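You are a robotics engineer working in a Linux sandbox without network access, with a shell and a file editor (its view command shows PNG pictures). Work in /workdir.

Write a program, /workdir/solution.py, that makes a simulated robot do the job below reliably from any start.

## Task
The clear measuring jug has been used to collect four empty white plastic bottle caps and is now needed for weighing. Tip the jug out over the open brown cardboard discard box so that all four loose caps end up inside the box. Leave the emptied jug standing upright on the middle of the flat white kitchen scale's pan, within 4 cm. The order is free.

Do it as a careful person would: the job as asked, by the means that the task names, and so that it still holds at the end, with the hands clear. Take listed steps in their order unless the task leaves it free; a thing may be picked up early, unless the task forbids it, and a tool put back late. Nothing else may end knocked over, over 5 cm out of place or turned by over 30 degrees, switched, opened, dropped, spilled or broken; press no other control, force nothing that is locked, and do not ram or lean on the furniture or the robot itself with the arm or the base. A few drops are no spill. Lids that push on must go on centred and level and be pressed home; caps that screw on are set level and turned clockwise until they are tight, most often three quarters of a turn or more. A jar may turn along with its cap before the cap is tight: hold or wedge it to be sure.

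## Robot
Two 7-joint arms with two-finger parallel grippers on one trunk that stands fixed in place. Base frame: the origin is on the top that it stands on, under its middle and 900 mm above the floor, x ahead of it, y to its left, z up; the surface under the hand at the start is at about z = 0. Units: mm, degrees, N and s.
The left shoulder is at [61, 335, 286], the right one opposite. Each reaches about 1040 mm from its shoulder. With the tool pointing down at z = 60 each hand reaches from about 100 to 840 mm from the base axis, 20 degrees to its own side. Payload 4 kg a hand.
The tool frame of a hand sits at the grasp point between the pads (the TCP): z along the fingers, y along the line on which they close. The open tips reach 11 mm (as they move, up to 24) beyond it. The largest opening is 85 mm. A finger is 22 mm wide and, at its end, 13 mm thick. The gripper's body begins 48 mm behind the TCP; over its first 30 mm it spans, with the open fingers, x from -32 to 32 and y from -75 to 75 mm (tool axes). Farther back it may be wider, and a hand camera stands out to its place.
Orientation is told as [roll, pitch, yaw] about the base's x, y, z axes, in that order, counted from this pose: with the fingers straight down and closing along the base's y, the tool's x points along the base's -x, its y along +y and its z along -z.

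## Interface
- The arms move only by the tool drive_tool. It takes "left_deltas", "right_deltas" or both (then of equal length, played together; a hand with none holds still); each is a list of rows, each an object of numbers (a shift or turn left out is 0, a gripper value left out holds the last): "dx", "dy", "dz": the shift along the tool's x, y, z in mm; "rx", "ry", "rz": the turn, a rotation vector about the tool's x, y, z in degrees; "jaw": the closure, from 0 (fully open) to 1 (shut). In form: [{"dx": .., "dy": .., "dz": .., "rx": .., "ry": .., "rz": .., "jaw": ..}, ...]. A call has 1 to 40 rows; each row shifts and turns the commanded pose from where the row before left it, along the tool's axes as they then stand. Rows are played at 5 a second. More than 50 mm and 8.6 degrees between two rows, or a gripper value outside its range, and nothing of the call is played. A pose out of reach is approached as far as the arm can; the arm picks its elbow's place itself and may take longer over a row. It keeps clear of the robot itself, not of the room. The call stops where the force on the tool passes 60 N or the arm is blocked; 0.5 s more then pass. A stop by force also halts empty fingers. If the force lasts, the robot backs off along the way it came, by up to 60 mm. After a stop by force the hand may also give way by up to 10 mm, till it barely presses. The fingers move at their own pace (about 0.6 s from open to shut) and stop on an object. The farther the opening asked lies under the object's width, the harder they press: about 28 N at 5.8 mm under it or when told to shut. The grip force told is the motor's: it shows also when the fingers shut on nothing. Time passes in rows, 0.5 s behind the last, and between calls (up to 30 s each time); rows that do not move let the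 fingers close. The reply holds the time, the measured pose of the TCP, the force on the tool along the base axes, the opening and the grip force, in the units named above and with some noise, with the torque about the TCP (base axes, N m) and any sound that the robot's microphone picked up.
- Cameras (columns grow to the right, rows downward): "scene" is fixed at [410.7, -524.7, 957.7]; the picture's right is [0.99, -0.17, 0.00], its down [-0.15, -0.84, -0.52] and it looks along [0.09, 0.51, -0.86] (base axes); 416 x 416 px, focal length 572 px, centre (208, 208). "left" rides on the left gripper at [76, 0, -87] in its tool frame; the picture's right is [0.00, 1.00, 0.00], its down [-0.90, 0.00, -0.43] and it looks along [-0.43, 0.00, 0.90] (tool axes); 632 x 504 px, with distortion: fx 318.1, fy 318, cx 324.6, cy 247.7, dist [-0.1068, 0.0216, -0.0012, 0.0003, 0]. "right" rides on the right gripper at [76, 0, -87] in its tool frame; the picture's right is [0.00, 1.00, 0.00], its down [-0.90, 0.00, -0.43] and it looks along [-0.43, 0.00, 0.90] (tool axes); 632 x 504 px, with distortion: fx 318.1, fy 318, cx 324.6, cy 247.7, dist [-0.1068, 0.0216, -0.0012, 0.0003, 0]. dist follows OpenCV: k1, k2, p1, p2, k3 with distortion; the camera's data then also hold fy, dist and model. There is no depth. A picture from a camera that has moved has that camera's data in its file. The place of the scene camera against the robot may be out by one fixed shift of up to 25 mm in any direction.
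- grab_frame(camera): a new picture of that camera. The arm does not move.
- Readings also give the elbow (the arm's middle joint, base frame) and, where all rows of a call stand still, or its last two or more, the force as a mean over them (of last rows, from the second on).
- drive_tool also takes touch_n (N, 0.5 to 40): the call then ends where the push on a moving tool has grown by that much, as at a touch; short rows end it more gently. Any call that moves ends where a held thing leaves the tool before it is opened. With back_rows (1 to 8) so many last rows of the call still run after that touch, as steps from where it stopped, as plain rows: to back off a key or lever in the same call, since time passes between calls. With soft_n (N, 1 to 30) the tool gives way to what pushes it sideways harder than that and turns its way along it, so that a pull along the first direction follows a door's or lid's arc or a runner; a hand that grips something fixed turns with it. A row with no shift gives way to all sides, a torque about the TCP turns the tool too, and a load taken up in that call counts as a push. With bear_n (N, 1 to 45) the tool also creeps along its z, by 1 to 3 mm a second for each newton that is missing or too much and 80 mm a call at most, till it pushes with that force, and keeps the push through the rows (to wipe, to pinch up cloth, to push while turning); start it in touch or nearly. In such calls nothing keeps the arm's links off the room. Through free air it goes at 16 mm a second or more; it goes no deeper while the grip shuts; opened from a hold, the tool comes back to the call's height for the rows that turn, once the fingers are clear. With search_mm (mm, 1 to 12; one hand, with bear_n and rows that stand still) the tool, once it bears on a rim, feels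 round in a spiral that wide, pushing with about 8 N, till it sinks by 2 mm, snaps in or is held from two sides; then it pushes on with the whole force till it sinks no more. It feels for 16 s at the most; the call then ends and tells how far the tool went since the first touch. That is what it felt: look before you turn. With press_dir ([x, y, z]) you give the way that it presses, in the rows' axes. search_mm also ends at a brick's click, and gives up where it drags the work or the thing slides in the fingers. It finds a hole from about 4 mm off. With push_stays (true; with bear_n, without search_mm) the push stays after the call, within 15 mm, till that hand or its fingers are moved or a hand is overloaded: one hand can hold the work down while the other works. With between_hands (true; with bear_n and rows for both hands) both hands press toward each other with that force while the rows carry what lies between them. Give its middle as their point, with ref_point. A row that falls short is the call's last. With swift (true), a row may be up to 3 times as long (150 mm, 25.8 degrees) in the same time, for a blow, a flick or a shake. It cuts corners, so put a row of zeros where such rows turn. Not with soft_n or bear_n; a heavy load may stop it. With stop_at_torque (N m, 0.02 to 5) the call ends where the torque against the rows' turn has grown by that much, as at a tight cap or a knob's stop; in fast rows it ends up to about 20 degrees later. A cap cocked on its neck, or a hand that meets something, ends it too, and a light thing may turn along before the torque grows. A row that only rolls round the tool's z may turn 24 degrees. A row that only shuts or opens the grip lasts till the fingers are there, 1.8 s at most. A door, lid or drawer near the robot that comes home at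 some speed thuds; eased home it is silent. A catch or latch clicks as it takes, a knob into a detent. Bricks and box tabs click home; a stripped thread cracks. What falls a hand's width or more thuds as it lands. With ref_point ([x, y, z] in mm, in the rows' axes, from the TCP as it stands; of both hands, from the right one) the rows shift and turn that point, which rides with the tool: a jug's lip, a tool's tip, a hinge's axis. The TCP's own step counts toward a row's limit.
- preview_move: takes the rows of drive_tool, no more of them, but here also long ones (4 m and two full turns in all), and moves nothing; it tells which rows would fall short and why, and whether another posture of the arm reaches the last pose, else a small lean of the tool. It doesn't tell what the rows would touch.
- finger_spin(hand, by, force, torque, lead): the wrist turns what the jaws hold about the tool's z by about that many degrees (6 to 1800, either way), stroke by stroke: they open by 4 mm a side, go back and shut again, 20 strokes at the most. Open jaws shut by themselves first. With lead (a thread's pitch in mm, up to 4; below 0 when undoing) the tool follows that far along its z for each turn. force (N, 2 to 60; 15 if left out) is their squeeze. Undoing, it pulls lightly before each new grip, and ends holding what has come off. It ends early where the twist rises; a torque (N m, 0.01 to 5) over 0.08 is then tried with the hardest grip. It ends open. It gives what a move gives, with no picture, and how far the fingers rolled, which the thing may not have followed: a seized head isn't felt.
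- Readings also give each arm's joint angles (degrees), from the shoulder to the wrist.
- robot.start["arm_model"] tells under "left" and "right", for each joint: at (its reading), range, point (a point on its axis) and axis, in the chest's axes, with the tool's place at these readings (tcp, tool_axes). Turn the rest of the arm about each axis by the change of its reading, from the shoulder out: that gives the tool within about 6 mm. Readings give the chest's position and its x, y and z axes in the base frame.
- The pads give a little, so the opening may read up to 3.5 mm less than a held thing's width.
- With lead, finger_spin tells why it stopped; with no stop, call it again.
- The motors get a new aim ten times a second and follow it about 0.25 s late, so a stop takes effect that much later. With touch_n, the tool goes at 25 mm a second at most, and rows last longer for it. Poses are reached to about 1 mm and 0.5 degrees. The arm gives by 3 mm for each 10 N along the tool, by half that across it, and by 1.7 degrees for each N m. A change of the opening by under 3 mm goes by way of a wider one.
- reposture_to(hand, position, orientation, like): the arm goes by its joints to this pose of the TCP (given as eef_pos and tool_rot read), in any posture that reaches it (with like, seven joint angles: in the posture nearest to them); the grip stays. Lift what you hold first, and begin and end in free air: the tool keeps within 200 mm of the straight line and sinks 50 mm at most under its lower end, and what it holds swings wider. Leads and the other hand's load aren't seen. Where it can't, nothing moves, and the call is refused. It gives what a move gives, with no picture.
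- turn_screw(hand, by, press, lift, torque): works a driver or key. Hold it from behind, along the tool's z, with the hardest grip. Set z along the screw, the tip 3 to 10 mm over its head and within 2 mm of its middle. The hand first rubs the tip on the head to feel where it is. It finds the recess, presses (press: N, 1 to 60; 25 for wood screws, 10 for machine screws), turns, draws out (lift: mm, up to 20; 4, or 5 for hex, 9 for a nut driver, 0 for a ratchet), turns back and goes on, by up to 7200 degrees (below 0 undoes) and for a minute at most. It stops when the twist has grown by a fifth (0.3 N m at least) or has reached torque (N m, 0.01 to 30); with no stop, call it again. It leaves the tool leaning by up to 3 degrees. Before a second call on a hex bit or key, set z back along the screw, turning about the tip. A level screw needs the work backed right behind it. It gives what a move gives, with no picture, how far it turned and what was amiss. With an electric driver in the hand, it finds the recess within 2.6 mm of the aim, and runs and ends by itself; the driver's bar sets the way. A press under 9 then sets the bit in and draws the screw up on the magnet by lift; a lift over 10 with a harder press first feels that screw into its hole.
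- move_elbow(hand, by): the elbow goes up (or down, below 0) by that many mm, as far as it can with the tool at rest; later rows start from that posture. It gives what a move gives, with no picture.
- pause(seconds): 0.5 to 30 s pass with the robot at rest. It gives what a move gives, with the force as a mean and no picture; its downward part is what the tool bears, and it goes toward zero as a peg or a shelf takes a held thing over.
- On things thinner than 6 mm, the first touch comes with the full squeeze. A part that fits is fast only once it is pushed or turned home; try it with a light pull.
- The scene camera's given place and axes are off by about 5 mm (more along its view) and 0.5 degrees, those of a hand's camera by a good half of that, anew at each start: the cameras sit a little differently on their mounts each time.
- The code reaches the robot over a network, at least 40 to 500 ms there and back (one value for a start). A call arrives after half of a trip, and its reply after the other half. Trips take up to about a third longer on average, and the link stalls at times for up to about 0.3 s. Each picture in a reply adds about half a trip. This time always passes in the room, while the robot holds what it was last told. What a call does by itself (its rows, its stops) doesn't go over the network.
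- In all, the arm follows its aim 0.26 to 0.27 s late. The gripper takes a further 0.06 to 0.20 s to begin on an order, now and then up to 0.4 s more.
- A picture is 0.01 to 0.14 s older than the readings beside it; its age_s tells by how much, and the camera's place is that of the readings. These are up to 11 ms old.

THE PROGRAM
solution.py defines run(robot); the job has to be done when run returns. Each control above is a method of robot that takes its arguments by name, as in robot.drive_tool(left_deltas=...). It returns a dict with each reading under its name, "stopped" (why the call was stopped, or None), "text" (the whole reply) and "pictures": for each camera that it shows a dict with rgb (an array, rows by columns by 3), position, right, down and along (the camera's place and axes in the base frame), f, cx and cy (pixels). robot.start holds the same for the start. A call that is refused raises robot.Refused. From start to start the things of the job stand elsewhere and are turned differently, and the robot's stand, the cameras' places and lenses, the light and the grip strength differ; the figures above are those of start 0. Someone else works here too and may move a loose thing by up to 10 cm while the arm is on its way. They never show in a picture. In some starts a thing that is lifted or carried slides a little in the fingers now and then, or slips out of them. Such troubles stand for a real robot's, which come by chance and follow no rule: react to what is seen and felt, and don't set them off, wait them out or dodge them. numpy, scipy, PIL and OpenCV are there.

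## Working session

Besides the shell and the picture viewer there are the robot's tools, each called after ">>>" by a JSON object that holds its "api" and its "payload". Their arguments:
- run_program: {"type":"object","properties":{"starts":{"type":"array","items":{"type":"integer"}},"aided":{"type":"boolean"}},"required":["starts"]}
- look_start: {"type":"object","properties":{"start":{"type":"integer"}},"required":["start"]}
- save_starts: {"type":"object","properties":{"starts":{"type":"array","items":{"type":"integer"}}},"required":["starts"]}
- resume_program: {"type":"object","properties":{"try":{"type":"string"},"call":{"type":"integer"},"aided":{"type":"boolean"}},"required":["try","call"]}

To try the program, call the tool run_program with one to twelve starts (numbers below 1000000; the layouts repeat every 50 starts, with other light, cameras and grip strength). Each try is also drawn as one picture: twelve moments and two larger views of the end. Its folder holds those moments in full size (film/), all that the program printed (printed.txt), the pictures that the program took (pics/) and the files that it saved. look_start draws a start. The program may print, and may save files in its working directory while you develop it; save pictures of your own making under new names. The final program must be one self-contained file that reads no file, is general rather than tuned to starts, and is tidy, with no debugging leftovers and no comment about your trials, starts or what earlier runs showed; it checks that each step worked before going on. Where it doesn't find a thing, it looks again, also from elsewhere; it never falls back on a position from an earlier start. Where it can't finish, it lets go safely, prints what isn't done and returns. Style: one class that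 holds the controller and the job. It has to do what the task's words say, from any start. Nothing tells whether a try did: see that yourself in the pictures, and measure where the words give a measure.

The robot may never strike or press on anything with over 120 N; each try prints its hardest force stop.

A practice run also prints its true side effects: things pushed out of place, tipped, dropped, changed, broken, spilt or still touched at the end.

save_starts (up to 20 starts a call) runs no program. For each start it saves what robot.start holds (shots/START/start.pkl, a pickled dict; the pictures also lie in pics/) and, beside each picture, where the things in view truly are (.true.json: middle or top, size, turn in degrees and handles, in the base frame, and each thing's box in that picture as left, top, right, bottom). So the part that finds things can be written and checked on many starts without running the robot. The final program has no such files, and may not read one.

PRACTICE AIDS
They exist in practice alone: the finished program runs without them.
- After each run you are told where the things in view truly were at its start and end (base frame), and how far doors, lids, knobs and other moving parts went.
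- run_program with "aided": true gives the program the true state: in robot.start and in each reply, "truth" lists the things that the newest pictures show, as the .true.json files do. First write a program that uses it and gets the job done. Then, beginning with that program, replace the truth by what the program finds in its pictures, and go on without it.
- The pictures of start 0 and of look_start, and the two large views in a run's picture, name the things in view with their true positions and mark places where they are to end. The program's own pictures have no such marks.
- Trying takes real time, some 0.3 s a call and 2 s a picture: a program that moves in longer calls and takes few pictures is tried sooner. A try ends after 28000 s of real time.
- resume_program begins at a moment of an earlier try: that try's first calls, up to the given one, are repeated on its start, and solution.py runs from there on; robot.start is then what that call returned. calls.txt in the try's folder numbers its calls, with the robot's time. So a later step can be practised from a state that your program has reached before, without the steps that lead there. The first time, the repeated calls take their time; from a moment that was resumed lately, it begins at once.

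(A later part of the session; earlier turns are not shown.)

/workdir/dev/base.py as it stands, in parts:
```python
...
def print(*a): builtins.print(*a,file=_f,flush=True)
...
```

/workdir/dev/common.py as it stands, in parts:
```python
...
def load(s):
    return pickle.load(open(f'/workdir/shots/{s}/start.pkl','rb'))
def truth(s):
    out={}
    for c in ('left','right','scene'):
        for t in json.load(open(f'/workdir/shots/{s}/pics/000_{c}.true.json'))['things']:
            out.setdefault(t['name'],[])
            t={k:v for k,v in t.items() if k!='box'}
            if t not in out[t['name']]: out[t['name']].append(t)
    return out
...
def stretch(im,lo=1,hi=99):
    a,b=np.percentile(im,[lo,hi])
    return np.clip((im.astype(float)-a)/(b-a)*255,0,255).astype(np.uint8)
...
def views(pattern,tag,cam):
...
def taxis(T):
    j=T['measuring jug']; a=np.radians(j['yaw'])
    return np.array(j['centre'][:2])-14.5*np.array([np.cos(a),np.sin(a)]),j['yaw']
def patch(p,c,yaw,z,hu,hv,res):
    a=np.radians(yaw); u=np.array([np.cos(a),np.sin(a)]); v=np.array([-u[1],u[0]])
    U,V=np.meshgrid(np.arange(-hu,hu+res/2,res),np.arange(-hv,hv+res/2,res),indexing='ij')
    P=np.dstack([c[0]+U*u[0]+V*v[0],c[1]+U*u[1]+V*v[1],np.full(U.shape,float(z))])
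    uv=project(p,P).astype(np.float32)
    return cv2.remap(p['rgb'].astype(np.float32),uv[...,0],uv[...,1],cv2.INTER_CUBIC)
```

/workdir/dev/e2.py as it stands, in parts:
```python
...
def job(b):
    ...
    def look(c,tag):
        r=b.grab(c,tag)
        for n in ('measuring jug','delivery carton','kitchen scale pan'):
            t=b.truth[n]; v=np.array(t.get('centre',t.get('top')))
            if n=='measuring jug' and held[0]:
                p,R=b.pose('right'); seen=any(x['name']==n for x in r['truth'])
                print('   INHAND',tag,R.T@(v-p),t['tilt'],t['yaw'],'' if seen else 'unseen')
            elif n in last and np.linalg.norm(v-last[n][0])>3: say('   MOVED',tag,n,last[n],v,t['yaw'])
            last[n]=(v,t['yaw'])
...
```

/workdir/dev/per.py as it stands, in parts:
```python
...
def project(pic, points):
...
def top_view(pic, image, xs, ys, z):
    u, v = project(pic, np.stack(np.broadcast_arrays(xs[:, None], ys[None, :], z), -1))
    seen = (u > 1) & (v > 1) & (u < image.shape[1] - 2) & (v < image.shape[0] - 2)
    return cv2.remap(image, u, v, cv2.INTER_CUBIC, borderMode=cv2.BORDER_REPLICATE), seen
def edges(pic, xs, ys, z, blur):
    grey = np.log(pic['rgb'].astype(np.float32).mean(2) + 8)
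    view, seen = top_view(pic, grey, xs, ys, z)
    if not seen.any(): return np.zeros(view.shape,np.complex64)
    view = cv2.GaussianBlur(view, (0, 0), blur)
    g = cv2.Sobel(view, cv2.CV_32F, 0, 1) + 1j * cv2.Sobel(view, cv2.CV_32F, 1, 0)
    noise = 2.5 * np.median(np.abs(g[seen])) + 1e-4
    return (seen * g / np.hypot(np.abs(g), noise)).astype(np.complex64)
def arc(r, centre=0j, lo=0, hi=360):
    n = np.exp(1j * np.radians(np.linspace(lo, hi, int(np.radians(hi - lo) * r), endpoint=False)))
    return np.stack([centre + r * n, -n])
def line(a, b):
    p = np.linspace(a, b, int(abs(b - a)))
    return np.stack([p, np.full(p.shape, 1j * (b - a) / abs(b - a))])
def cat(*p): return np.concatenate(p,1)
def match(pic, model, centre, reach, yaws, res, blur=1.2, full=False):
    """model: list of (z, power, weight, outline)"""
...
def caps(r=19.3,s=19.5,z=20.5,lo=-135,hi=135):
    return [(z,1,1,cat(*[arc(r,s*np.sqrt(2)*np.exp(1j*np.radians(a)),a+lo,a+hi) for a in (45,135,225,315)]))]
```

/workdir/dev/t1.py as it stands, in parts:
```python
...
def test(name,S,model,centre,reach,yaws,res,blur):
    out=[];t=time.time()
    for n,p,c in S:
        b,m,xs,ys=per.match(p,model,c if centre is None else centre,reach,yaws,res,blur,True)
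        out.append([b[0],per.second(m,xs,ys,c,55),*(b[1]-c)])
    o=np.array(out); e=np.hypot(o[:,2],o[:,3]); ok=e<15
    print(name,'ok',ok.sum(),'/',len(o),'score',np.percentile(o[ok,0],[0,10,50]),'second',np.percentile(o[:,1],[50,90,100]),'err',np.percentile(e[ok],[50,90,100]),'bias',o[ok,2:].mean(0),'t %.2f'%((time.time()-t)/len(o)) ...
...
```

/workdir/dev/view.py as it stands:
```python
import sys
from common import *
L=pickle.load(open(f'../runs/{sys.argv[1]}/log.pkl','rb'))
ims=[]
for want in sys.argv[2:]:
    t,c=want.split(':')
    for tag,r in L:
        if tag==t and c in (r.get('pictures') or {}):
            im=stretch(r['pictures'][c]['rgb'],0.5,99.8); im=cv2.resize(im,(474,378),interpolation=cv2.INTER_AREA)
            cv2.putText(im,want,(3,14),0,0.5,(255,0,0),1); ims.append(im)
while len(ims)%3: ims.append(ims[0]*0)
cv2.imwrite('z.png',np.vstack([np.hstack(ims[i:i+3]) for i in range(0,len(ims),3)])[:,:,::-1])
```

View /workdir/dev/z.png

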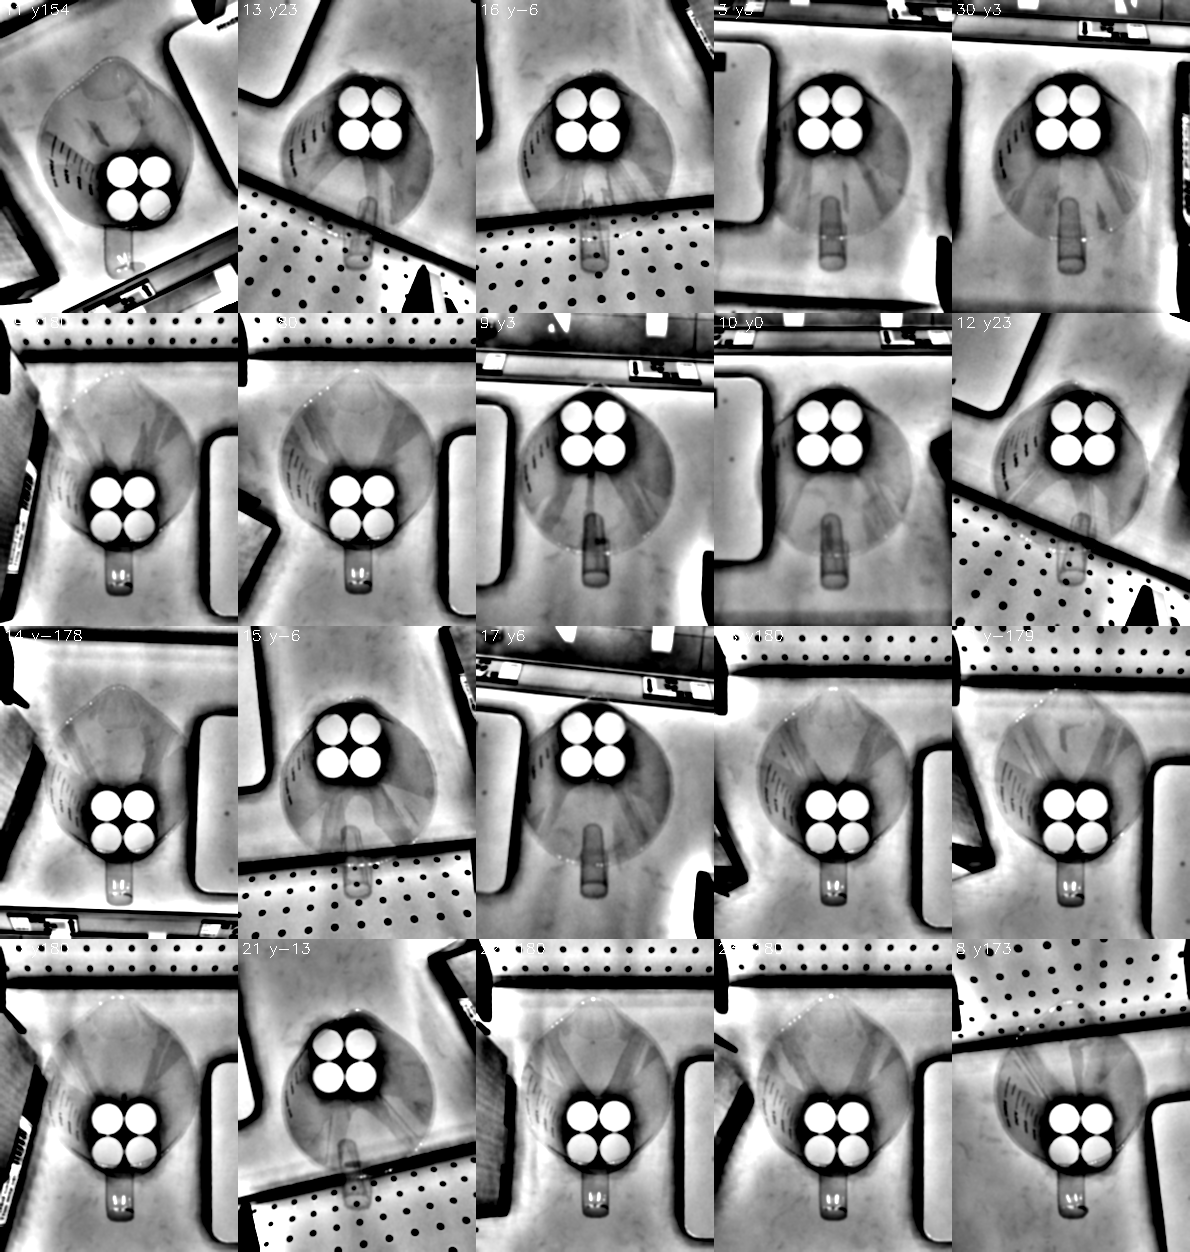

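```bash
cd /workdir/dev; cat >> per.py <<'EOF'
def neg(o): return o*np.array([[1],[-1]])
def rim(r=60,tip=73,half=38):
    a=r*np.exp(1j*np.radians(180-half))
    return cat(neg(arc(r,0,-(180-half),180-half)),neg(line(a,-tip+3j)),neg(line(-tip-3j,np.conj(a))))
def handle(w=11,a=62,b=98):
    return cat(neg(line(a-w*1j,b-w*1j)),neg(line(b+w*1j,a+w*1j)))
EOF
cat > t4.py <<'EOF'
from common import *
import per, time
from per import arc,line,cat,rim,handle
np.set_printoptions(precision=2,suppress=True,linewidth=200)
A=views('005,006','above','right')
C=[per.match(p,per.caps(r=18.5,lo=-180,hi=180),taxis(T)[0],15,range(0,90,3),1,1.2) for n,p,T in A]
def t(name,M,blur,reach=4,res=1):
    o=[]
    yaws=np.arange(0,360,4)
    for c,(n,p,T) in zip(C,A):
        y=taxis(T)[1]
        b,m,xs,ys=per.match(p,M,c[1],reach,yaws,res,blur,True)
        d=np.abs((yaws-y+180)%360-180); s=m.max((1,2))
        o.append([s[d<12].max(),s[(d>25)].max(),(b[2]-y+180)%360-180,*(b[1]-c[1])])
    o=np.array(o); print(name,blur,'true',np.percentile(o[:,0],[0,10,50]),'false',np.percentile(o[:,1],[50,100]),'minmargin %.2f'%(o[:,0]-o[:,1]).min(),'yawerr',np.abs(o[:,2]).max(),o[:,3:].mean(0),o[:,3:].std(0))
for blur in (0.8,1.5):
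    t('rim s',[(145,1,1,rim())],blur)
    t('rim s61',[(145,1,1,rim(61,75))],blur)
    for w in (10,11,12):
        t('handle s w%d'%w,[(132,1,1,handle(w))],blur)
    t('handle u',[(132,2,1,handle(11))],blur)
    t('both',[(145,1,.6,rim()),(132,1,.4,handle(11))],blur)
EOF
time python t4.py
```

```text
rim s 0.8 true [0.14 0.2  0.45] false [0.47 0.67] minmargin -0.11 yawerr 180.0 [-0.3 -0.2] [1.65 1.25]
rim s61 0.8 true [0.14 0.18 0.38] false [0.42 0.63] minmargin -0.11 yawerr 176.0 [-0.2  0.1] [2.4  1.89]
handle s w10 0.8 true [0.19 0.26 0.35] false [0.44 0.61] minmargin -0.23 yawerr 117.0 [ 0.5 -2.2] [2.91 2.4 ]
handle s w11 0.8 true [0.26 0.34 0.77] false [0.44 0.61] minmargin -0.15 yawerr 90.0 [ 0.1  -0.55] [2.77 1.99]
handle s w12 0.8 true [0.25 0.4  0.77] false [0.43 0.63] minmargin -0.11 yawerr 90.0 [ 0.3 -0.5] [3.26 2.31]
handle u 0.8 true [0.21 0.27 0.55] false [0.32 0.45] minmargin -0.12 yawerr 111.0 [-1.6  -0.85] [2.15 2.29]
both 0.8 true [0.34 0.39 0.46] false [0.35 0.48] minmargin -0.02 yawerr 71.0 [-0.9 -0.2] [1.87 1.33]
rim s 1.5 true [0.1  0.13 0.4 ] false [0.43 0.68] minmargin -0.12 yawerr 176.0 [-1.15 -0.65] [1.93 1.28]
rim s61 1.5 true [0.1  0.15 0.36] false [0.39 0.67] minmargin -0.15 yawerr 151.0 [-1.3  -0.55] [2.33 2.16]
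handle s w10 1.5 true [0.23 0.26 0.42] false [0.44 0.6 ] minmargin -0.23 yawerr 117.0 [ 0.15 -2.  ] [2.95 2.43]
handle s w11 1.5 true [0.29 0.36 0.65] false [0.43 0.59] minmargin -0.12 yawerr 90.0 [-0.3  -0.85] [2.9  2.24]
handle s w12 1.5 true [0.32 0.38 0.68] false [0.44 0.6 ] minmargin -0.09 yawerr 90.0 [-0.15  0.  ] [3.   2.28]
handle u 1.5 true [0.1  0.18 0.36] false [0.31 0.45] minmargin -0.20 yawerr 111.0 [-2.05 -1.3 ] [2.64 2.37]
both 1.5 true [0.3  0.32 0.42] false [0.34 0.5 ] minmargin -0.01 yawerr 27.0 [-1.45 -0.3 ] [1.8  1.35]
real	0m47.644s
user	0m47.586s
sys	0m0.256s
```

```bash
cd /workdir/dev; cat > t5.py <<'EOF'
from common import *
import per
def pan(T): return np.array(T['kitchen scale pan']['top'][:2])
tiles=[]
for tag,cam in (('above','right'),('toscale','right'),('away','right')):
    V=views('005,006',tag,cam); acc=[];acc2=[]
    for n,p,T in V:
        c=pan(T); xs=c[0]+np.arange(-160,130,0.6); ys=c[1]+np.arange(-130,130,0.6)
        g=per.edges(p,xs,ys,18,1.2); acc.append(g*g); acc2.append(g)
    t=np.hstack([np.abs(np.mean(acc,0))]); t=cv2.cvtColor((np.clip(t*1.5,0,1)*255).astype(np.uint8),cv2.COLOR_GRAY2BGR)
    for r in range(-140,121,20): cv2.circle(t,(int(130/.6),int((160+r)/.6)),1,(0,0,255),-1); cv2.circle(t,(int((130+r)/.6),int(160/.6)),1,(0,0,255),-1)
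    n,p,T=V[2]; c=pan(T); xs=c[0]+np.arange(-160,130,0.6); ys=c[1]+np.arange(-130,130,0.6)
    v=stretch(per.top_view(p,p['rgb'],xs,ys,18)[0])[:,:,::-1]
    tiles.append(np.vstack([t,v]))
cv2.imwrite('z.png',np.hstack(tiles))
print(sorted(set(truth(s)['kitchen scale pan'][0]['yaw'] for s in range(40))))
EOF
python t5.py
```

```text
[-90.0]
```

View /workdir/dev/z.png

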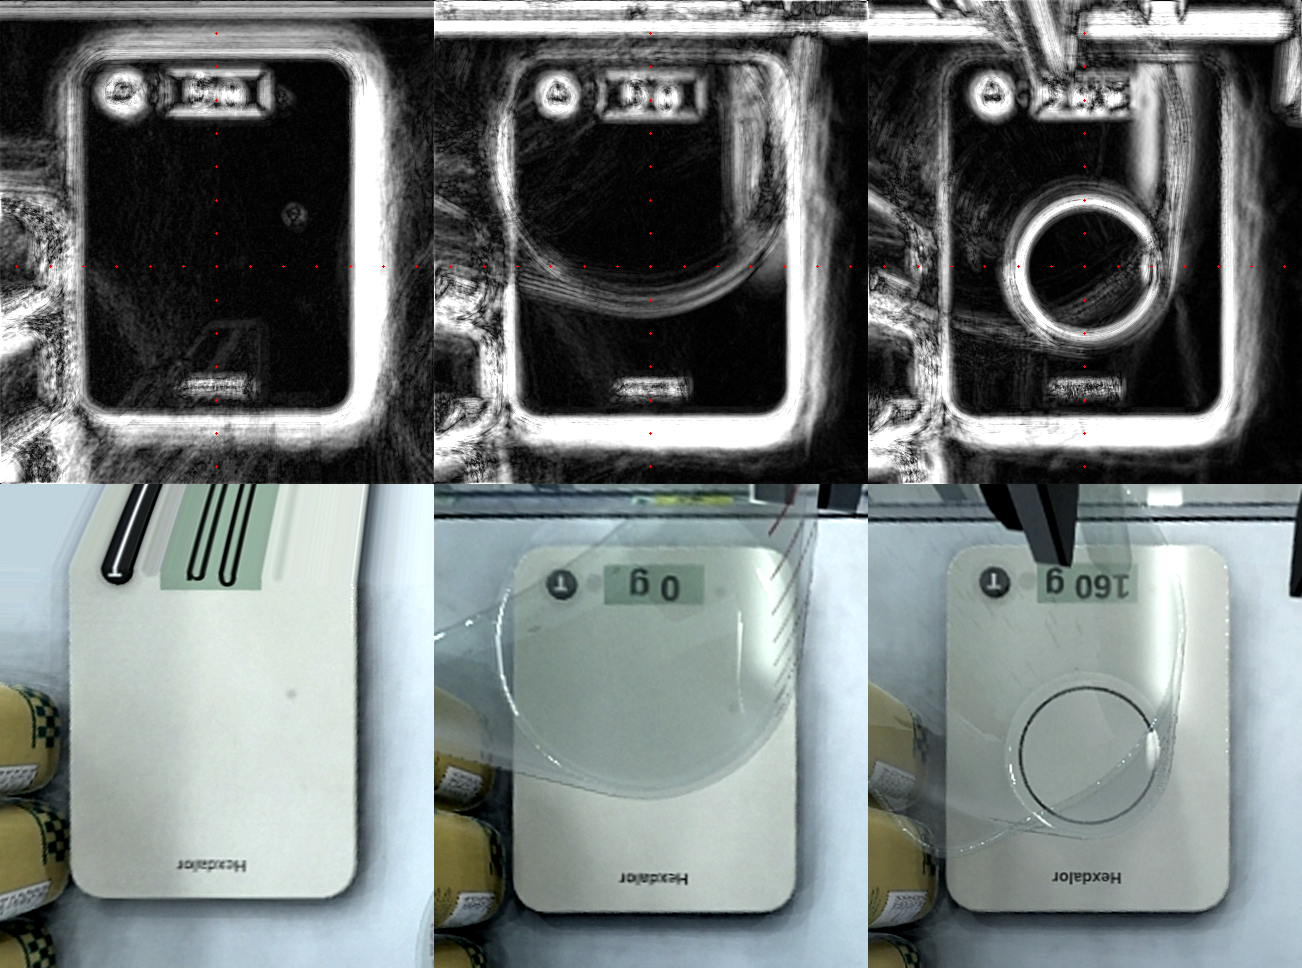

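```bash
cd /workdir/dev; cat >> per.py <<'EOF'
def oblong(x0,x1,hy,r=0):
    c=[complex(x1-r,hy-r),complex(x0+r,hy-r),complex(x0+r,r-hy),complex(x1-r,r-hy)]; parts=[]
    for k in range(4):
        n=1j**(k+1)
        parts+= [arc(r,c[k],90*k,90*k+90), line(c[k]+r*n,c[(k+1)%4]+r*n)]
    return cat(*parts)
def scale():
    return [(18,2,.6,oblong(-128,92,85,20)),(18,1,.4,neg(cat(oblong(-116,-91,30),arc(9,-103-55j))))]
EOF
cat > t6.py <<'EOF'
from t1 import *
def pan(T): return np.array(T['kitchen scale pan']['top'][:2])
SR=[(s,load(s)['pictures']['right'],np.array(truth(s)['kitchen scale pan'][0]['top'][:2])) for s in range(40)]
M=per.scale()
test('startR',SR,M,(480,-50),(230,380),range(0,360,5),3,1.0)
for tag,cam in (('park','left'),('yaw','left'),('toscale','right'),('away','right')):
    S=[(n,p,pan(T)) for n,p,T in views('005,006',tag,cam)]
    test(tag,S,M,(480,-50),(230,380),range(0,360,5),3,1.0)
    test(tag+' fine',S,M,None,70,range(-6,7,2),1.5,1.0)
EOF
time python t6.py
```

```text
startR ok 40 / 40 score [0.69 0.74 0.79] second [0.4  0.47 0.49] err [3.61 6.74 7.21] bias [-1.7  -0.78] t 0.58 []
park ok 20 / 20 score [0.71 0.73 0.77] second [0.53 0.56 0.57] err [5.61 8.25 8.94] bias [0.55 1.05] t 0.57 []
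park fine ok 20 / 20 score [0.81 0.83 0.86] second [0.32 0.36 0.37] err [4.74 7.69 9.  ] bias [0.53 1.12] t 0.11 []
yaw ok 13 / 20 score [0.53 0.54 0.59] second [0.53 0.56 0.57] err [4.47 8.21 8.94] bias [0.92 1.15] t 0.60 [('005_start16', np.float64(0.49)), ('005_start39', np.float64(0.56)), ('005_start7', np.float64(0.56)), ('005_start9', np.float64(0.56)), ('006_start18', np.float64(0.49)), ('006_start19', np.float64(0.52)), ('006_start20', np.float64(0.56))]
yaw fine ok 20 / 20 score [0.37 0.4  0.6 ] second [0.28 0.34 0.39] err [ 5.08  8.32 14.77] bias [1.57 1.43] t 0.09 []
toscale ok 20 / 20 score [0.6  0.61 0.63] second [0.39 0.44 0.45] err [2.53 5.01 5.1 ] bias [ 0.4 -0.6] t 0.56 []
toscale fine ok 20 / 20 score [0.7  0.75 0.8 ] second [0.29 0.31 0.33] err [3.   4.74 6.36] bias [0.75 0.07] t 0.10 []
away ok 20 / 20 score [0.49 0.51 0.55] second [0.41 0.44 0.45] err [2.24 3.81 7.28] bias [-0.2   0.15] t 0.45 []
away fine ok 20 / 20 score [0.58 0.63 0.69] second [0.28 0.32 0.34] err [3.   5.47 6.36] bias [0.15 0.82] t 0.11 []
real	1m17.472s
user	1m16.059s
sys	0m1.064s
```

```bash
cd /workdir/dev; cat > t7.py <<'EOF'
from common import *
import per
np.set_printoptions(precision=2,suppress=True,linewidth=200)
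V=views('005,006','park','left')
tiles=[]
for n,p,T in V:
    rgb=cv2.GaussianBlur(p['rgb'].astype(np.float32),(0,0),1)
    xs=np.arange(250,700,4.);ys=np.arange(-350,550,4.)
    v,seen=per.top_view(p,rgb,xs,ys,0)
    L=np.log(v[seen].clip(0)+2); b=L.mean(1); ref=np.median((L-b[:,None])[b>np.median(b)],0)
    l=np.log(rgb+2)-ref
    rb=l[...,0]-l[...,2]; gb=l[...,1]-l[...,2]
    bx=T['delivery carton']['centre']; u,w=per.project(p,[bx[0],bx[1],0]); u,w=int(u),int(w)
    print(n,ref,'floor rgb',rgb[w,u],'rb gb',rb[w,u].round(2),gb[w,u].round(2),'shelf',np.exp(np.median(b)).round())
    t=np.dstack([np.clip(128+rb*150,0,255),np.clip(128+(gb-rb/2)*400,0,255),np.zeros_like(rb)]).astype(np.uint8)
    tiles.append(np.hstack([p['rgb'][60:300:,40:600],t[60:300,40:600]]))
cv2.imwrite('z.png',np.vstack([tiles[i] for i in (0,1,2,5,8)])[:,:,::-1])
EOF
python t7.py
```

```text
005_start11 [-0.05  0.02  0.03] floor rgb [50.26 40.57 27.37] rb gb 0.65 0.38 shelf 112.0
005_start13 [-0.08  0.    0.08] floor rgb [51.23 43.81 34.  ] rb gb 0.55 0.32 shelf 91.0
005_start16 [-0.04  0.02  0.03] floor rgb [49.05 40.49 28.51] rb gb 0.59 0.35 shelf 89.0
005_start3 [-0.08 -0.    0.08] floor rgb [39.89 31.88 23.95] rb gb 0.64 0.35 shelf 92.0
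005_start30 [-0.06  0.    0.06] floor rgb [53.38 44.29 32.58] rb gb 0.59 0.35 shelf 105.0
005_start39 [-0.05  0.01  0.05] floor rgb [56.69 47.78 36.02] rb gb 0.53 0.31 shelf 77.0
005_start7 [-0.05  0.01  0.04] floor rgb [50.46 41.58 28.95] rb gb 0.62 0.37 shelf 96.0
005_start9 [-0.07  0.01  0.06] floor rgb [65.07 55.83 42.57] rb gb 0.54 0.31 shelf 99.0
006_start10 [-0.04  0.01  0.02] floor rgb [64.41 53.53 37.91] rb gb 0.57 0.34 shelf 118.0
006_start12 [-0.11  0.02  0.09] floor rgb [43.93 38.94 28.9 ] rb gb 0.59 0.34 shelf 86.0
006_start14 [-0.    0.02 -0.02] floor rgb [61.21 48.26 32.42] rb gb 0.59 0.34 shelf 112.0
006_start15 [-0.02 -0.    0.02] floor rgb [43.93 34.5  23.49] rb gb 0.63 0.38 shelf 82.0
006_start17 [-0.09  0.01  0.08] floor rgb [54.57 47.86 36.66] rb gb 0.55 0.32 shelf 85.0
006_start18 [-0.07  0.02  0.05] floor rgb [49.39 42.33 30.76] rb gb 0.57 0.34 shelf 88.0
006_start19 [-0.06  0.01  0.04] floor rgb [44.37 36.9  25.34] rb gb 0.63 0.38 shelf 87.0
006_start20 [-0.05  0.01  0.04] floor rgb [50.74 42.17 30.08] rb gb 0.58 0.35 shelf 80.0
006_start21 [-0.08  0.    0.08] floor rgb [47.31 39.39 30.01] rb gb 0.59 0.33 shelf 96.0
006_start22 [-0.1   0.01  0.1 ] floor rgb [34.17 28.9  21.21] rb gb 0.64 0.38 shelf 83.0
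006_start23 [-0.07  0.02  0.05] floor rgb [53.53 44.53 32.23] rb gb 0.6 0.34 shelf 107.0
006_start8 [-0.08  0.01  0.07] floor rgb [50.24 42.87 32.4 ] rb gb 0.57 0.33 shelf 96.0
```

View /workdir/dev/z.png

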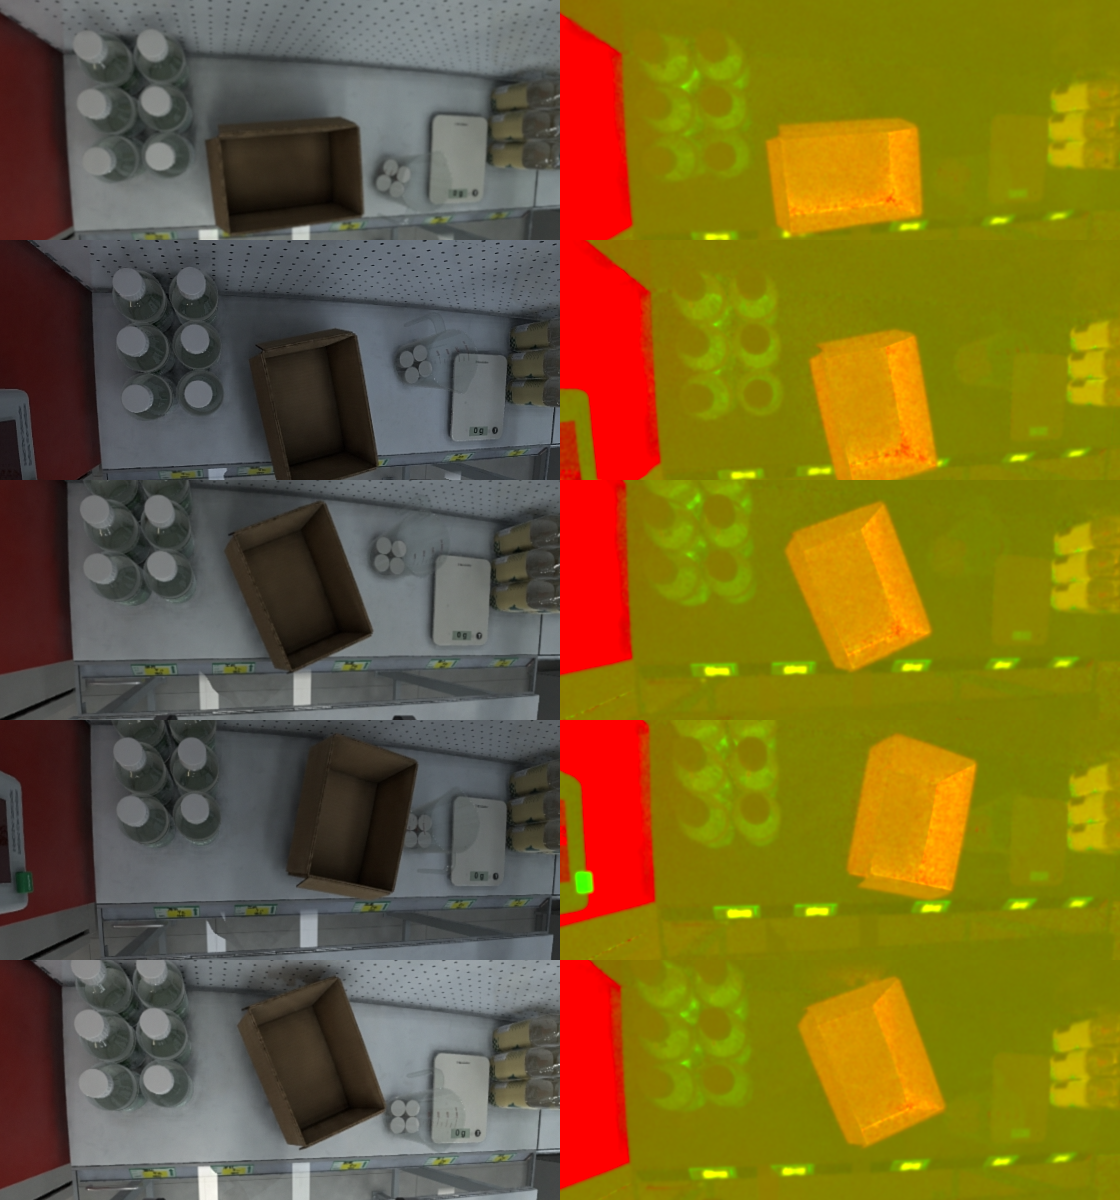

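```bash
cd /workdir/dev; cat >> per.py <<'EOF'
XS=np.arange(120,800,2.); YS=np.arange(-450,650,2.)
def warmth(pic):
    logs=np.log(cv2.GaussianBlur(pic['rgb'].astype(np.float32),(0,0),1)+2)
    view,seen=top_view(pic,logs,XS[::4],YS[::4],0.)
    shelf=view[seen]; light=shelf.mean(1)
    logs-=np.median(shelf[light>np.median(light)],0)
    return logs[...,0]-logs[...,2], logs[...,1]-(logs[...,0]+logs[...,2])/2, logs.mean(2)
def find_box(pic):
    warm,green,_=warmth(pic)
    brown=np.float32((warm>0.3)&(green>-0.1)&(green<0.15))
    mask=np.ones((len(XS),len(YS)),bool)
    for z in (0.,150.):
        view,seen=top_view(pic,brown,XS,YS,z); mask&=seen&(view>0.5)
    mask=cv2.morphologyEx(np.uint8(mask),cv2.MORPH_OPEN,np.ones((7,7),np.uint8))
    out=[]
    for c in cv2.findContours(mask,cv2.RETR_EXTERNAL,cv2.CHAIN_APPROX_SIMPLE)[0]:
        pts=np.float32(np.stack([XS[c[:,0,1]],YS[c[:,0,0]]],1))
        mid,size,a=cv2.minAreaRect(pts)
        if size[0]<size[1]: size=size[::-1]; a+=90
        out.append((cv2.contourArea(pts),np.array(mid),np.array(size),a))
    return sorted(out,key=lambda o:-o[0])
EOF
cat > t8.py <<'EOF'
from common import *
import per
np.set_printoptions(precision=1,suppress=True,linewidth=200)
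def t(name,S):
    o=[]
    for n,p,b in S:
        r=per.find_box(p)
        if not r: o.append([0]*7); continue
        a,m,s,y=r[0]; o.append([a/1000,*(m-b['centre'][:2]),*s,(y-b['yaw']+90)%180-90,r[1][0]/1000 if len(r)>1 else 0])
    o=np.array(o); print(name,'area dx dy L W dyaw second'); print(np.percentile(o,[0,10,50,90,100],axis=0))
for tag in ('park','yaw','t75','go','check'):
    t(tag,[(n,p,T['delivery carton']) for n,p,T in views('005,006',tag,'left')])
t('startL',[(s,load(s)['pictures']['left'],truth(s)['delivery carton'][0]) for s in range(40)])
EOF
python t8.py
```

```text
park area dx dy L W dyaw second
[[ 41.5 -12.2   0.  249.9 172.   -0.7   0. ]
 [ 41.9  -6.5   1.8 252.7 173.   -0.3   0. ]
 [ 44.9  -0.8   5.4 264.8 180.2  -0.    0. ]
 [ 46.2   3.3   9.  268.6 184.4   0.4   0. ]
 [ 47.8   4.2  12.4 271.8 189.8   0.9   0. ]]
yaw area dx dy L W dyaw second
[[ 41.5 -12.7   0.5 250.5 172.   -0.7   0. ]
 [ 41.9  -6.4   1.7 253.1 172.7  -0.3   0. ]
 [ 44.9  -1.    5.3 265.  179.8  -0.    0. ]
 [ 46.3   3.2   9.2 269.2 184.6   0.4   0. ]
 [ 47.9   5.4  12.3 271.4 189.3   1.1   0. ]]
t75 area dx dy L W dyaw second
[[ 41.4 -12.7   0.7 250.5 172.   -0.5   0. ]
 [ 42.2  -6.4   1.9 252.9 172.7  -0.4   0. ]
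 [ 44.9  -0.9   5.6 264.6 179.8  -0.1   0. ]
 [ 46.3   3.4   9.4 268.7 184.6   0.4   0. ]
 [ 47.8   4.   12.7 271.4 189.3   0.7   0. ]]
go area dx dy L W dyaw second
[[   1.9  -92.4 -102.    54.    40.   -90.     0. ]
 [   3.7  -84.2  -79.    88.8   47.8  -89.1    0. ]
 [   7.7  -60.9  -23.3  167.8   93.3  -66.4    1.6]
 [  17.6   47.2   21.7  231.7  134.2   30.5    2.3]
 [  22.6  117.    52.   271.3  177.1   87.7    2.9]]
check area dx dy L W dyaw second
[[ 25.7  -4.3  -6.6 185.4 170.   -0.3   0. ]
 [ 30.7  -3.7  -3.  244.1 170.4  -0.3   0. ]
 [ 33.7  -0.8  -0.6 252.3 173.1   0.1   0.5]
 [ 36.    3.6   6.3 255.8 175.3   0.6   1.7]
 [ 40.9   6.4  30.2 258.8 176.1   1.    3.3]]
startL area dx dy L W dyaw second
[[ 33.  -13.  -10.5 249.  166.   -0.6   0. ]
 [ 39.7  -8.   -7.9 251.6 168.1  -0.3   0. ]
 [ 43.2  -4.   -2.8 258.  175.7  -0.    0. ]
 [ 45.5   1.1   1.7 264.5 186.1   0.6   0.1]
 [ 49.    6.7   6.4 272.1 192.3   1.2   0.2]]
```

```bash
cd /workdir/dev; cat > t9.py <<'EOF'
from common import *
import per
tiles=[]
for n,p,T in views('005,006','check','left'):
    b=T['delivery carton']; im=patch(p,b['centre'],b['yaw'],15,140,100,0.85)
    t=np.clip(im/np.percentile(im,99.5)*255,0,255).astype(np.uint8)[:,:,::-1].copy()
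    cv2.putText(t,n[9:]+' '+str(sorted(int(c['centre'][2]) for c in T['caps'])),(3,14),0,0.45,(0,255,255),1); tiles.append(t)
cv2.imwrite('z.png',np.vstack([np.hstack(tiles[i:i+5]) for i in range(0,20,5)]))
EOF
python t9.py
```

```text
(no output)
```

View /workdir/dev/z.png

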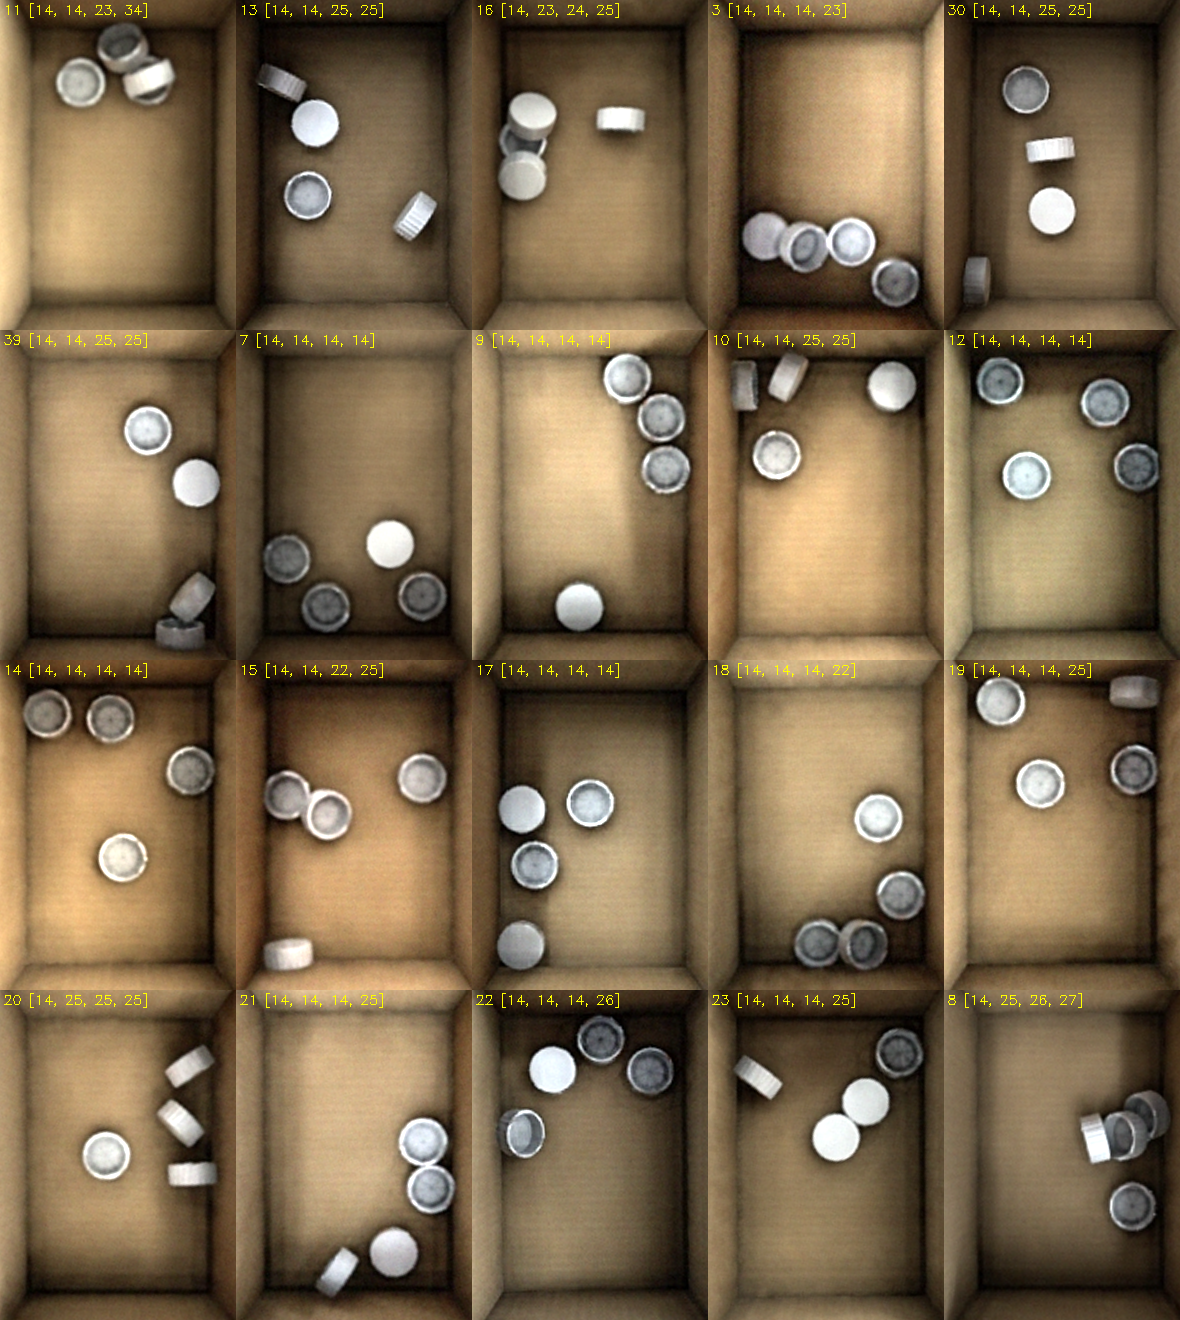

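```bash
cd /workdir/dev; python - <<'EOF'
from common import *
s=load(0)
m=s['arm_model']['right']
print(m.keys() if isinstance(m,dict) else type(m))
for j in m['joints']: print(j['at'],j['range'])
import numpy as np
for h in ('left','right'):
    P=np.array([load(i)[h+'_eef_pos'] for i in range(40)]); print(h,P.min(0),P.max(0)); Q=np.array([load(i)[h+'_joint angles'] for i in range(40)]); print(Q.min(0),Q.max(0))
EOF
cat ../runs/005_start3/trace.txt | cut -c1-220; ls ../runs/005_start3 ../runs/005_start3/pics | head -30
cat > t10.py <<'EOF'
from t1 import *
M=per.caps(r=18.5,lo=-180,hi=180)
for tag in ('above','pre','down','shut'):
    test(tag,[(n,p,taxis(T)[0]) for n,p,T in views('005,006',tag,'right')],M,None,130,range(0,90,10),2,1.0)
EOF
python t10.py; python view.py 005_start3 down:right lift:right up:right yaw:right t75:right t75:left
```

```text
dict_keys(['at', 'range', 'point', 'axis', 'slides', 'tcp', 'tool_axes'])
park t 7.6 [356, 376, 576] Fz -0.7 w 85.3 0.1 q [-23, -7, 5, 66, -20, 108, 18] el [16, 313, 705]
above t 9.6 [338, -4, 270] Fz 0.3 w 85.2 0.1 q [44, 19, -7, 91, 2, 70, 128] el [159, -238, 682]
pre t 11.1 [359, -57, 192] Fz -0.1 w 51.1 0.1 q [36, 19, -5, 107, -2, 52, 140] el [175, -254, 686]
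down t 13.0 [354, -49, 122] Fz 0.7 w 51.1 0.1 q [37, 26, -6, 112, 0, 39, 138] el [210, -225, 663]
jaw t 14.7 [354, -49, 122] Fz -0.3 w 4.5 29.4 q [37, 26, -6, 112, -1, 39, 138] el [210, -225, 663]
[0.0, -0.03, -0.06]
   INHAND shut [-14.5  53.4  52.6] 0 3.0 
lift t 16.4 [355, -51, 152] Fz -1.3 w 4.5 29.9 q [36, 23, -7, 110, 0, 44, 138] el [196, -241, 676]
   INHAND lift [-14.9  53.   52.8] 0 3.0 
up t 18.5 [399, -99, 312] Fz -1.6 w 4.5 29.7 q [28, 13, -4, 91, -2, 74, 148] el [143, -293, 696]
   INHAND up [-14.5  53.8  52.3] 0 3.0 
yaw t 24.8 [407, 19, 313] Fz -2.1 w 4.5 30.1 q [58, 28, 20, 70, -6, 86, -45] el [172, -164, 656]
   INHAND yaw [-15.   52.9  53.3] 0 178.0 
   INHAND yaw [-15.   52.9  53.3] 0 178.0 
t75 t 28.1 [403, -3, 384] Fz -1.9 w 4.5 30.3 q [20, 12, 16, 121, -84, 73, 39] el [147, -306, 697]
   INHAND t75 [-14.8  53.9  53. ] 75 176.0 
   INHAND t75 [-14.8  53.9  53. ] 74 176.0 
go t 31.8 [440, 385, 384] Fz -1.7 w 4.5 29.8 q [53, 39, 6, 76, -95, 36, 16] el [225, -120, 613]
   INHAND go [-14.4  52.7  52.6] 75 176.0 
t92 t 33.4 [437, 353, 354] Fz -1.6 w 4.5 29.7 q [53, 44, 10, 92, -133, 59, 54] el [244, -98, 588]
t122 t 37.1 [432, 292, 312] Fz -1.8 w 4.5 30.1 q [47, 65, 3, 94, -146, 103, 75] el [324, -55, 461] heard: thud, thud, thud, thud
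   INHAND poured [-14.2  53.3  52.4] 121 173.0 
   INHAND poured [-15.1  53.2  52.3] 121 173.0 
back t 39.7 [438, 377, 375] Fz -2.6 w 4.5 29.2 q [58, 40, 16, 81, -112, 44, 28] el [209, -102, 607]
ret t 42.8 [401, -7, 392] Fz -1.9 w 4.5 29.9 q [27, 14, 28, 124, -88, 81, 45] el [158, -287, 692]
toscale t 46.0 [405, -59, 314] Fz -1.6 w 4.5 30.0 q [60, 21, 29, 82, -7, 82, -36] el [143, -200, 677]
   INHAND toscale [-14.7  53.5  52.3] 0 179.0 
over t 47.9 [401, -99, 164] Fz -1.4 w 4.5 29.7 q [54, 26, 26, 103, -10, 56, -30] el [175, -180, 661]
   INHAND over [-14.8  53.5  53. ] 1 179.0 
set t 50.5 [403, -98, 140] Fz -1.3 w 4.5 30.1 q [54, 29, 25, 105, -11, 52, -29] el [186, -169, 651] stopped in row 9 (right hand): the force on the tool changed by as much as was asked; the commanded pose now lies on the
     ERR [-0.2  0.2  9.6] 0.3
   INHAND set [-14.7  52.8  52.7] 0 179.0 
jaw t 51.9 [402, -98, 140] Fz 0.2 w 46.8 0.1 q [54, 29, 25, 105, -11, 52, -30] el [186, -169, 655]
away t 53.2 [403, -93, 230] Fz 0.2 w 46.8 0.1 q [56, 22, 26, 96, -7, 66, -33] el [154, -203, 676]
 t 55.6 [388, 299, 374] Fz -0.6 w 85.3 0.0 q [-17, -11, -18, 106, -3, 66, -1] el [-20, 310, 698]
check t 55.6 [388, 299, 374] Fz -0.6 w 85.3 0.0 q [-17, -11, -18, 106, -3, 66, -1] el [-20, 310, 698]
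CAPS [[493.0, 206.0, 14.0], [415.0, 234.0, 23.0], [454.0, 239.0, 14.0], [382.0, 241.0, 14.0]] box [432. 299.  75.]
../runs/005_start3:
calls.txt
film
film.png
log.pkl
pics
printed.txt
solution.py
trace.txt

../runs/005_start3/pics:
000_left.json
000_left.png
000_right.json
000_right.png
000_scene.json
000_scene.png
003_left.json
003_left.png
005_right.json
005_right.png
007_right.json
007_right.png
010_right.json
010_right.png
012_right.json
012_right.png
014_right.json
014_right.png
017_right.json
above ok 20 / 20 score [0.82 0.82 0.91] second [0.39 0.41 0.5 ] err [3.41 4.66 6.32] bias [-1.5 -0.6] t 0.04 []
pre ok 20 / 20 score [0.75 0.78 0.86] second [0.36 0.39 0.43] err [2.83 4.47 6.  ] bias [-1.2 -0.5] t 0.04 []
down ok 20 / 20 score [0.71 0.72 0.8 ] second [0.37 0.4  0.43] err [2.41 4.47 6.  ] bias [-1.2  0. ] t 0.04 []
shut ok 20 / 20 score [0.67 0.72 0.8 ] second [0.35 0.4  0.45] err [2.   4.47 6.  ] bias [-1.3 -0.1] t 0.04 []Traceback (most recent call last):
  File "<stdin>", line 5, in <module>
KeyError: 'joints'
```

View /workdir/dev/z.png

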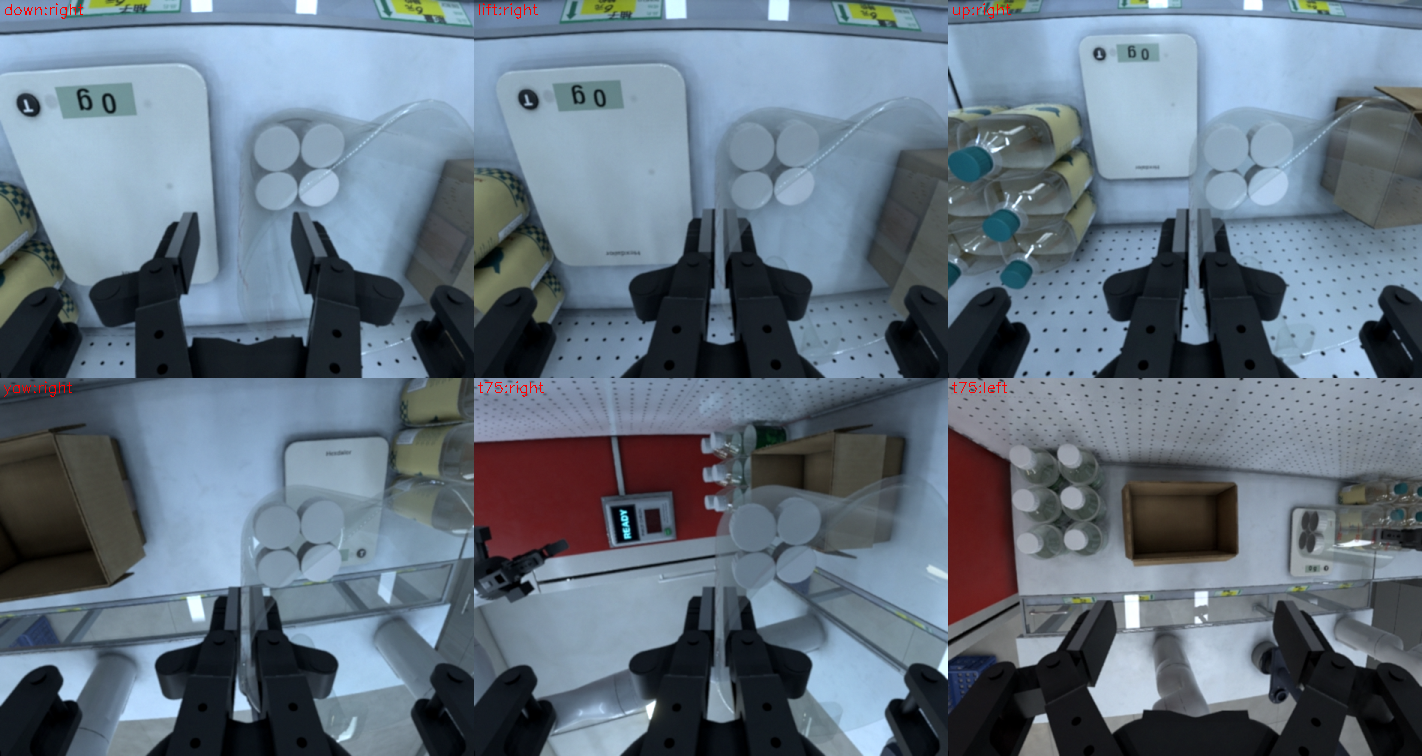

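```bash
cd /workdir/dev; python - <<'EOF'
from common import *
s=load(0)
m=s['arm_model']['right']
print(m['range'])
import numpy as np
for h in ('left','right'):
    P=np.array([load(i)[h+'_eef_pos'] for i in range(40)]); print(h,P.min(0),P.max(0)); Q=np.array([load(i)[h+'_joint angles'] for i in range(40)]); print(Q.min(0),Q.max(0)); print(np.abs([load(i)[h+'_tool_rot'] for i in range(40)]).max(0))
L=pickle.load(open('../runs/005_start3/log.pkl','rb'))
for t,r in L:
    if t=='set' and r.get('stopped'): print(r['stopped']); print(r['text'])
print([ (round(truth(s)['delivery carton'][0]['centre'][0]-truth(s)['kitchen scale pan'][0]['top'][0]),truth(s)['delivery carton'][0]['yaw']) for s in range(40)])
EOF
cat ../runs/005_start3/calls.txt | head -8 | cut -c1-200; cat ../runs/005_start3/pics/005_right.json
```

```text
[[-175.0, 175.0], [-126.0, 126.0], [-175.0, 175.0], [2.0, 145.0], [-175.0, 175.0], [-117.0, 117.0], [-175.0, 175.0]]
left [288.5  94.6 400.9] [364.  241.5 487.4]
[  9.7 -13.3 -27.8  72.7  -0.2  90.7 140.4] [ 90.2  10.   53.4  94.1   8.3 107.4 153.8]
[0.1 0.2 0.1]
right [ 320.6 -196.6  400.7] [457.7 -29.3 482.3]
[  9.1  -2.1 -41.1  51.9  -1.2  90.7 128.7] [ 45.5  25.6   5.7  89.8  11.8 109.  153.2]
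[0.1 0.  0.1]
stopped in row 9 (right hand): the force on the tool changed by as much as was asked; the commanded pose now lies on the row's line, as far along as the tool got
time_s: 50.5
left_eef_pos: [356.5, 376.3, 575.6]
left_tool_rot: [13.3, 18.4, -175.7]
left_contact_force: [-0.1, -0.4, 0.2]
left_torque: [0.0, -0.02, 0.0]
left_width: 85.3
left_grasp_force: 0.0
left_joint angles: [-23.0, -6.6, 5.1, 66.6, -19.9, 107.5, 17.9]
left_elbow: [15.8, 313.3, 704.7]
right_eef_pos: [402.8, -98.0, 139.6]
right_tool_rot: [4.2, -0.2, 174.9]
right_contact_force: [0.0, 0.4, -1.3]
right_torque: [0.08, 0.0, -0.02]
right_width: 4.5
right_grasp_force: 30.1
right_joint angles: [53.8, 28.8, 25.0, 104.9, -10.8, 51.8, -29.4]
right_elbow: [186.4, -169.4, 651.2]
right joints allow a turn about the tool's z of: [200.0, -280.0]
chest position: [-0.0, 0.0, 285.9]
chest axes: [[1.0, 0.0, 0.0], [0.0, 1.0, 0.0], [0.0, 0.0, 1.0]]
stopped in row 9 (right hand): the force on the tool changed by as much as was asked; the commanded pose now lies on the row's line, as far along as the tool got
[(-79, -92.0), (-20, -178.0), (14, -90.0), (34, -88.0), (14, -90.0), (-6, 86.0), (14, -90.0), (-40, -118.0), (-31, -176.0), (38, 171.0), (39, 23.0), (-41, 95.0), (-18, 87.0), (-36, 12.0), (0, 70.0), (26, 14.0), (-17, 23.0), (3, 0.0), (-5, -152.0), (4, 110.0), (-24, 165.0), (35, -161.0), (-6, 86.0), (36, 62.0), (-32, 81.0), (-5, 155.0), (-11, -160.0), (14, -90.0), (65, 89.0), (14, -90.0), (-21, 4.0), (41, -80.0), (10, -85.0), (8, 173.0), (29, -86.0), (23, -7.0), (-35, -96.0), (27, -95.0), (-31, -174.0), (3, 169.0)]
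1 7.6 s reposture_to
2 7.7 s grab_frame
3 9.6 s drive_tool
4 9.7 s grab_frame
5 11.1 s drive_tool
6 11.2 s grab_frame
7 13.0 s drive_tool
8 13.1 s grab_frame
{"position": [262.1, -4.8, 357.2], "right": [0.0009, 1.0, 0.0004], "down": [0.9029, -0.001, 0.4299], "along": [0.4299, -0.0, -0.9029], "f": 318.1, "cx": 324.6, "cy": 247.7, "fy": 318.0, "dist": [-0.1068, 0.0216, -0.0012, 0.0003, 0], "model": "radial", "age_s": 0.104}
```

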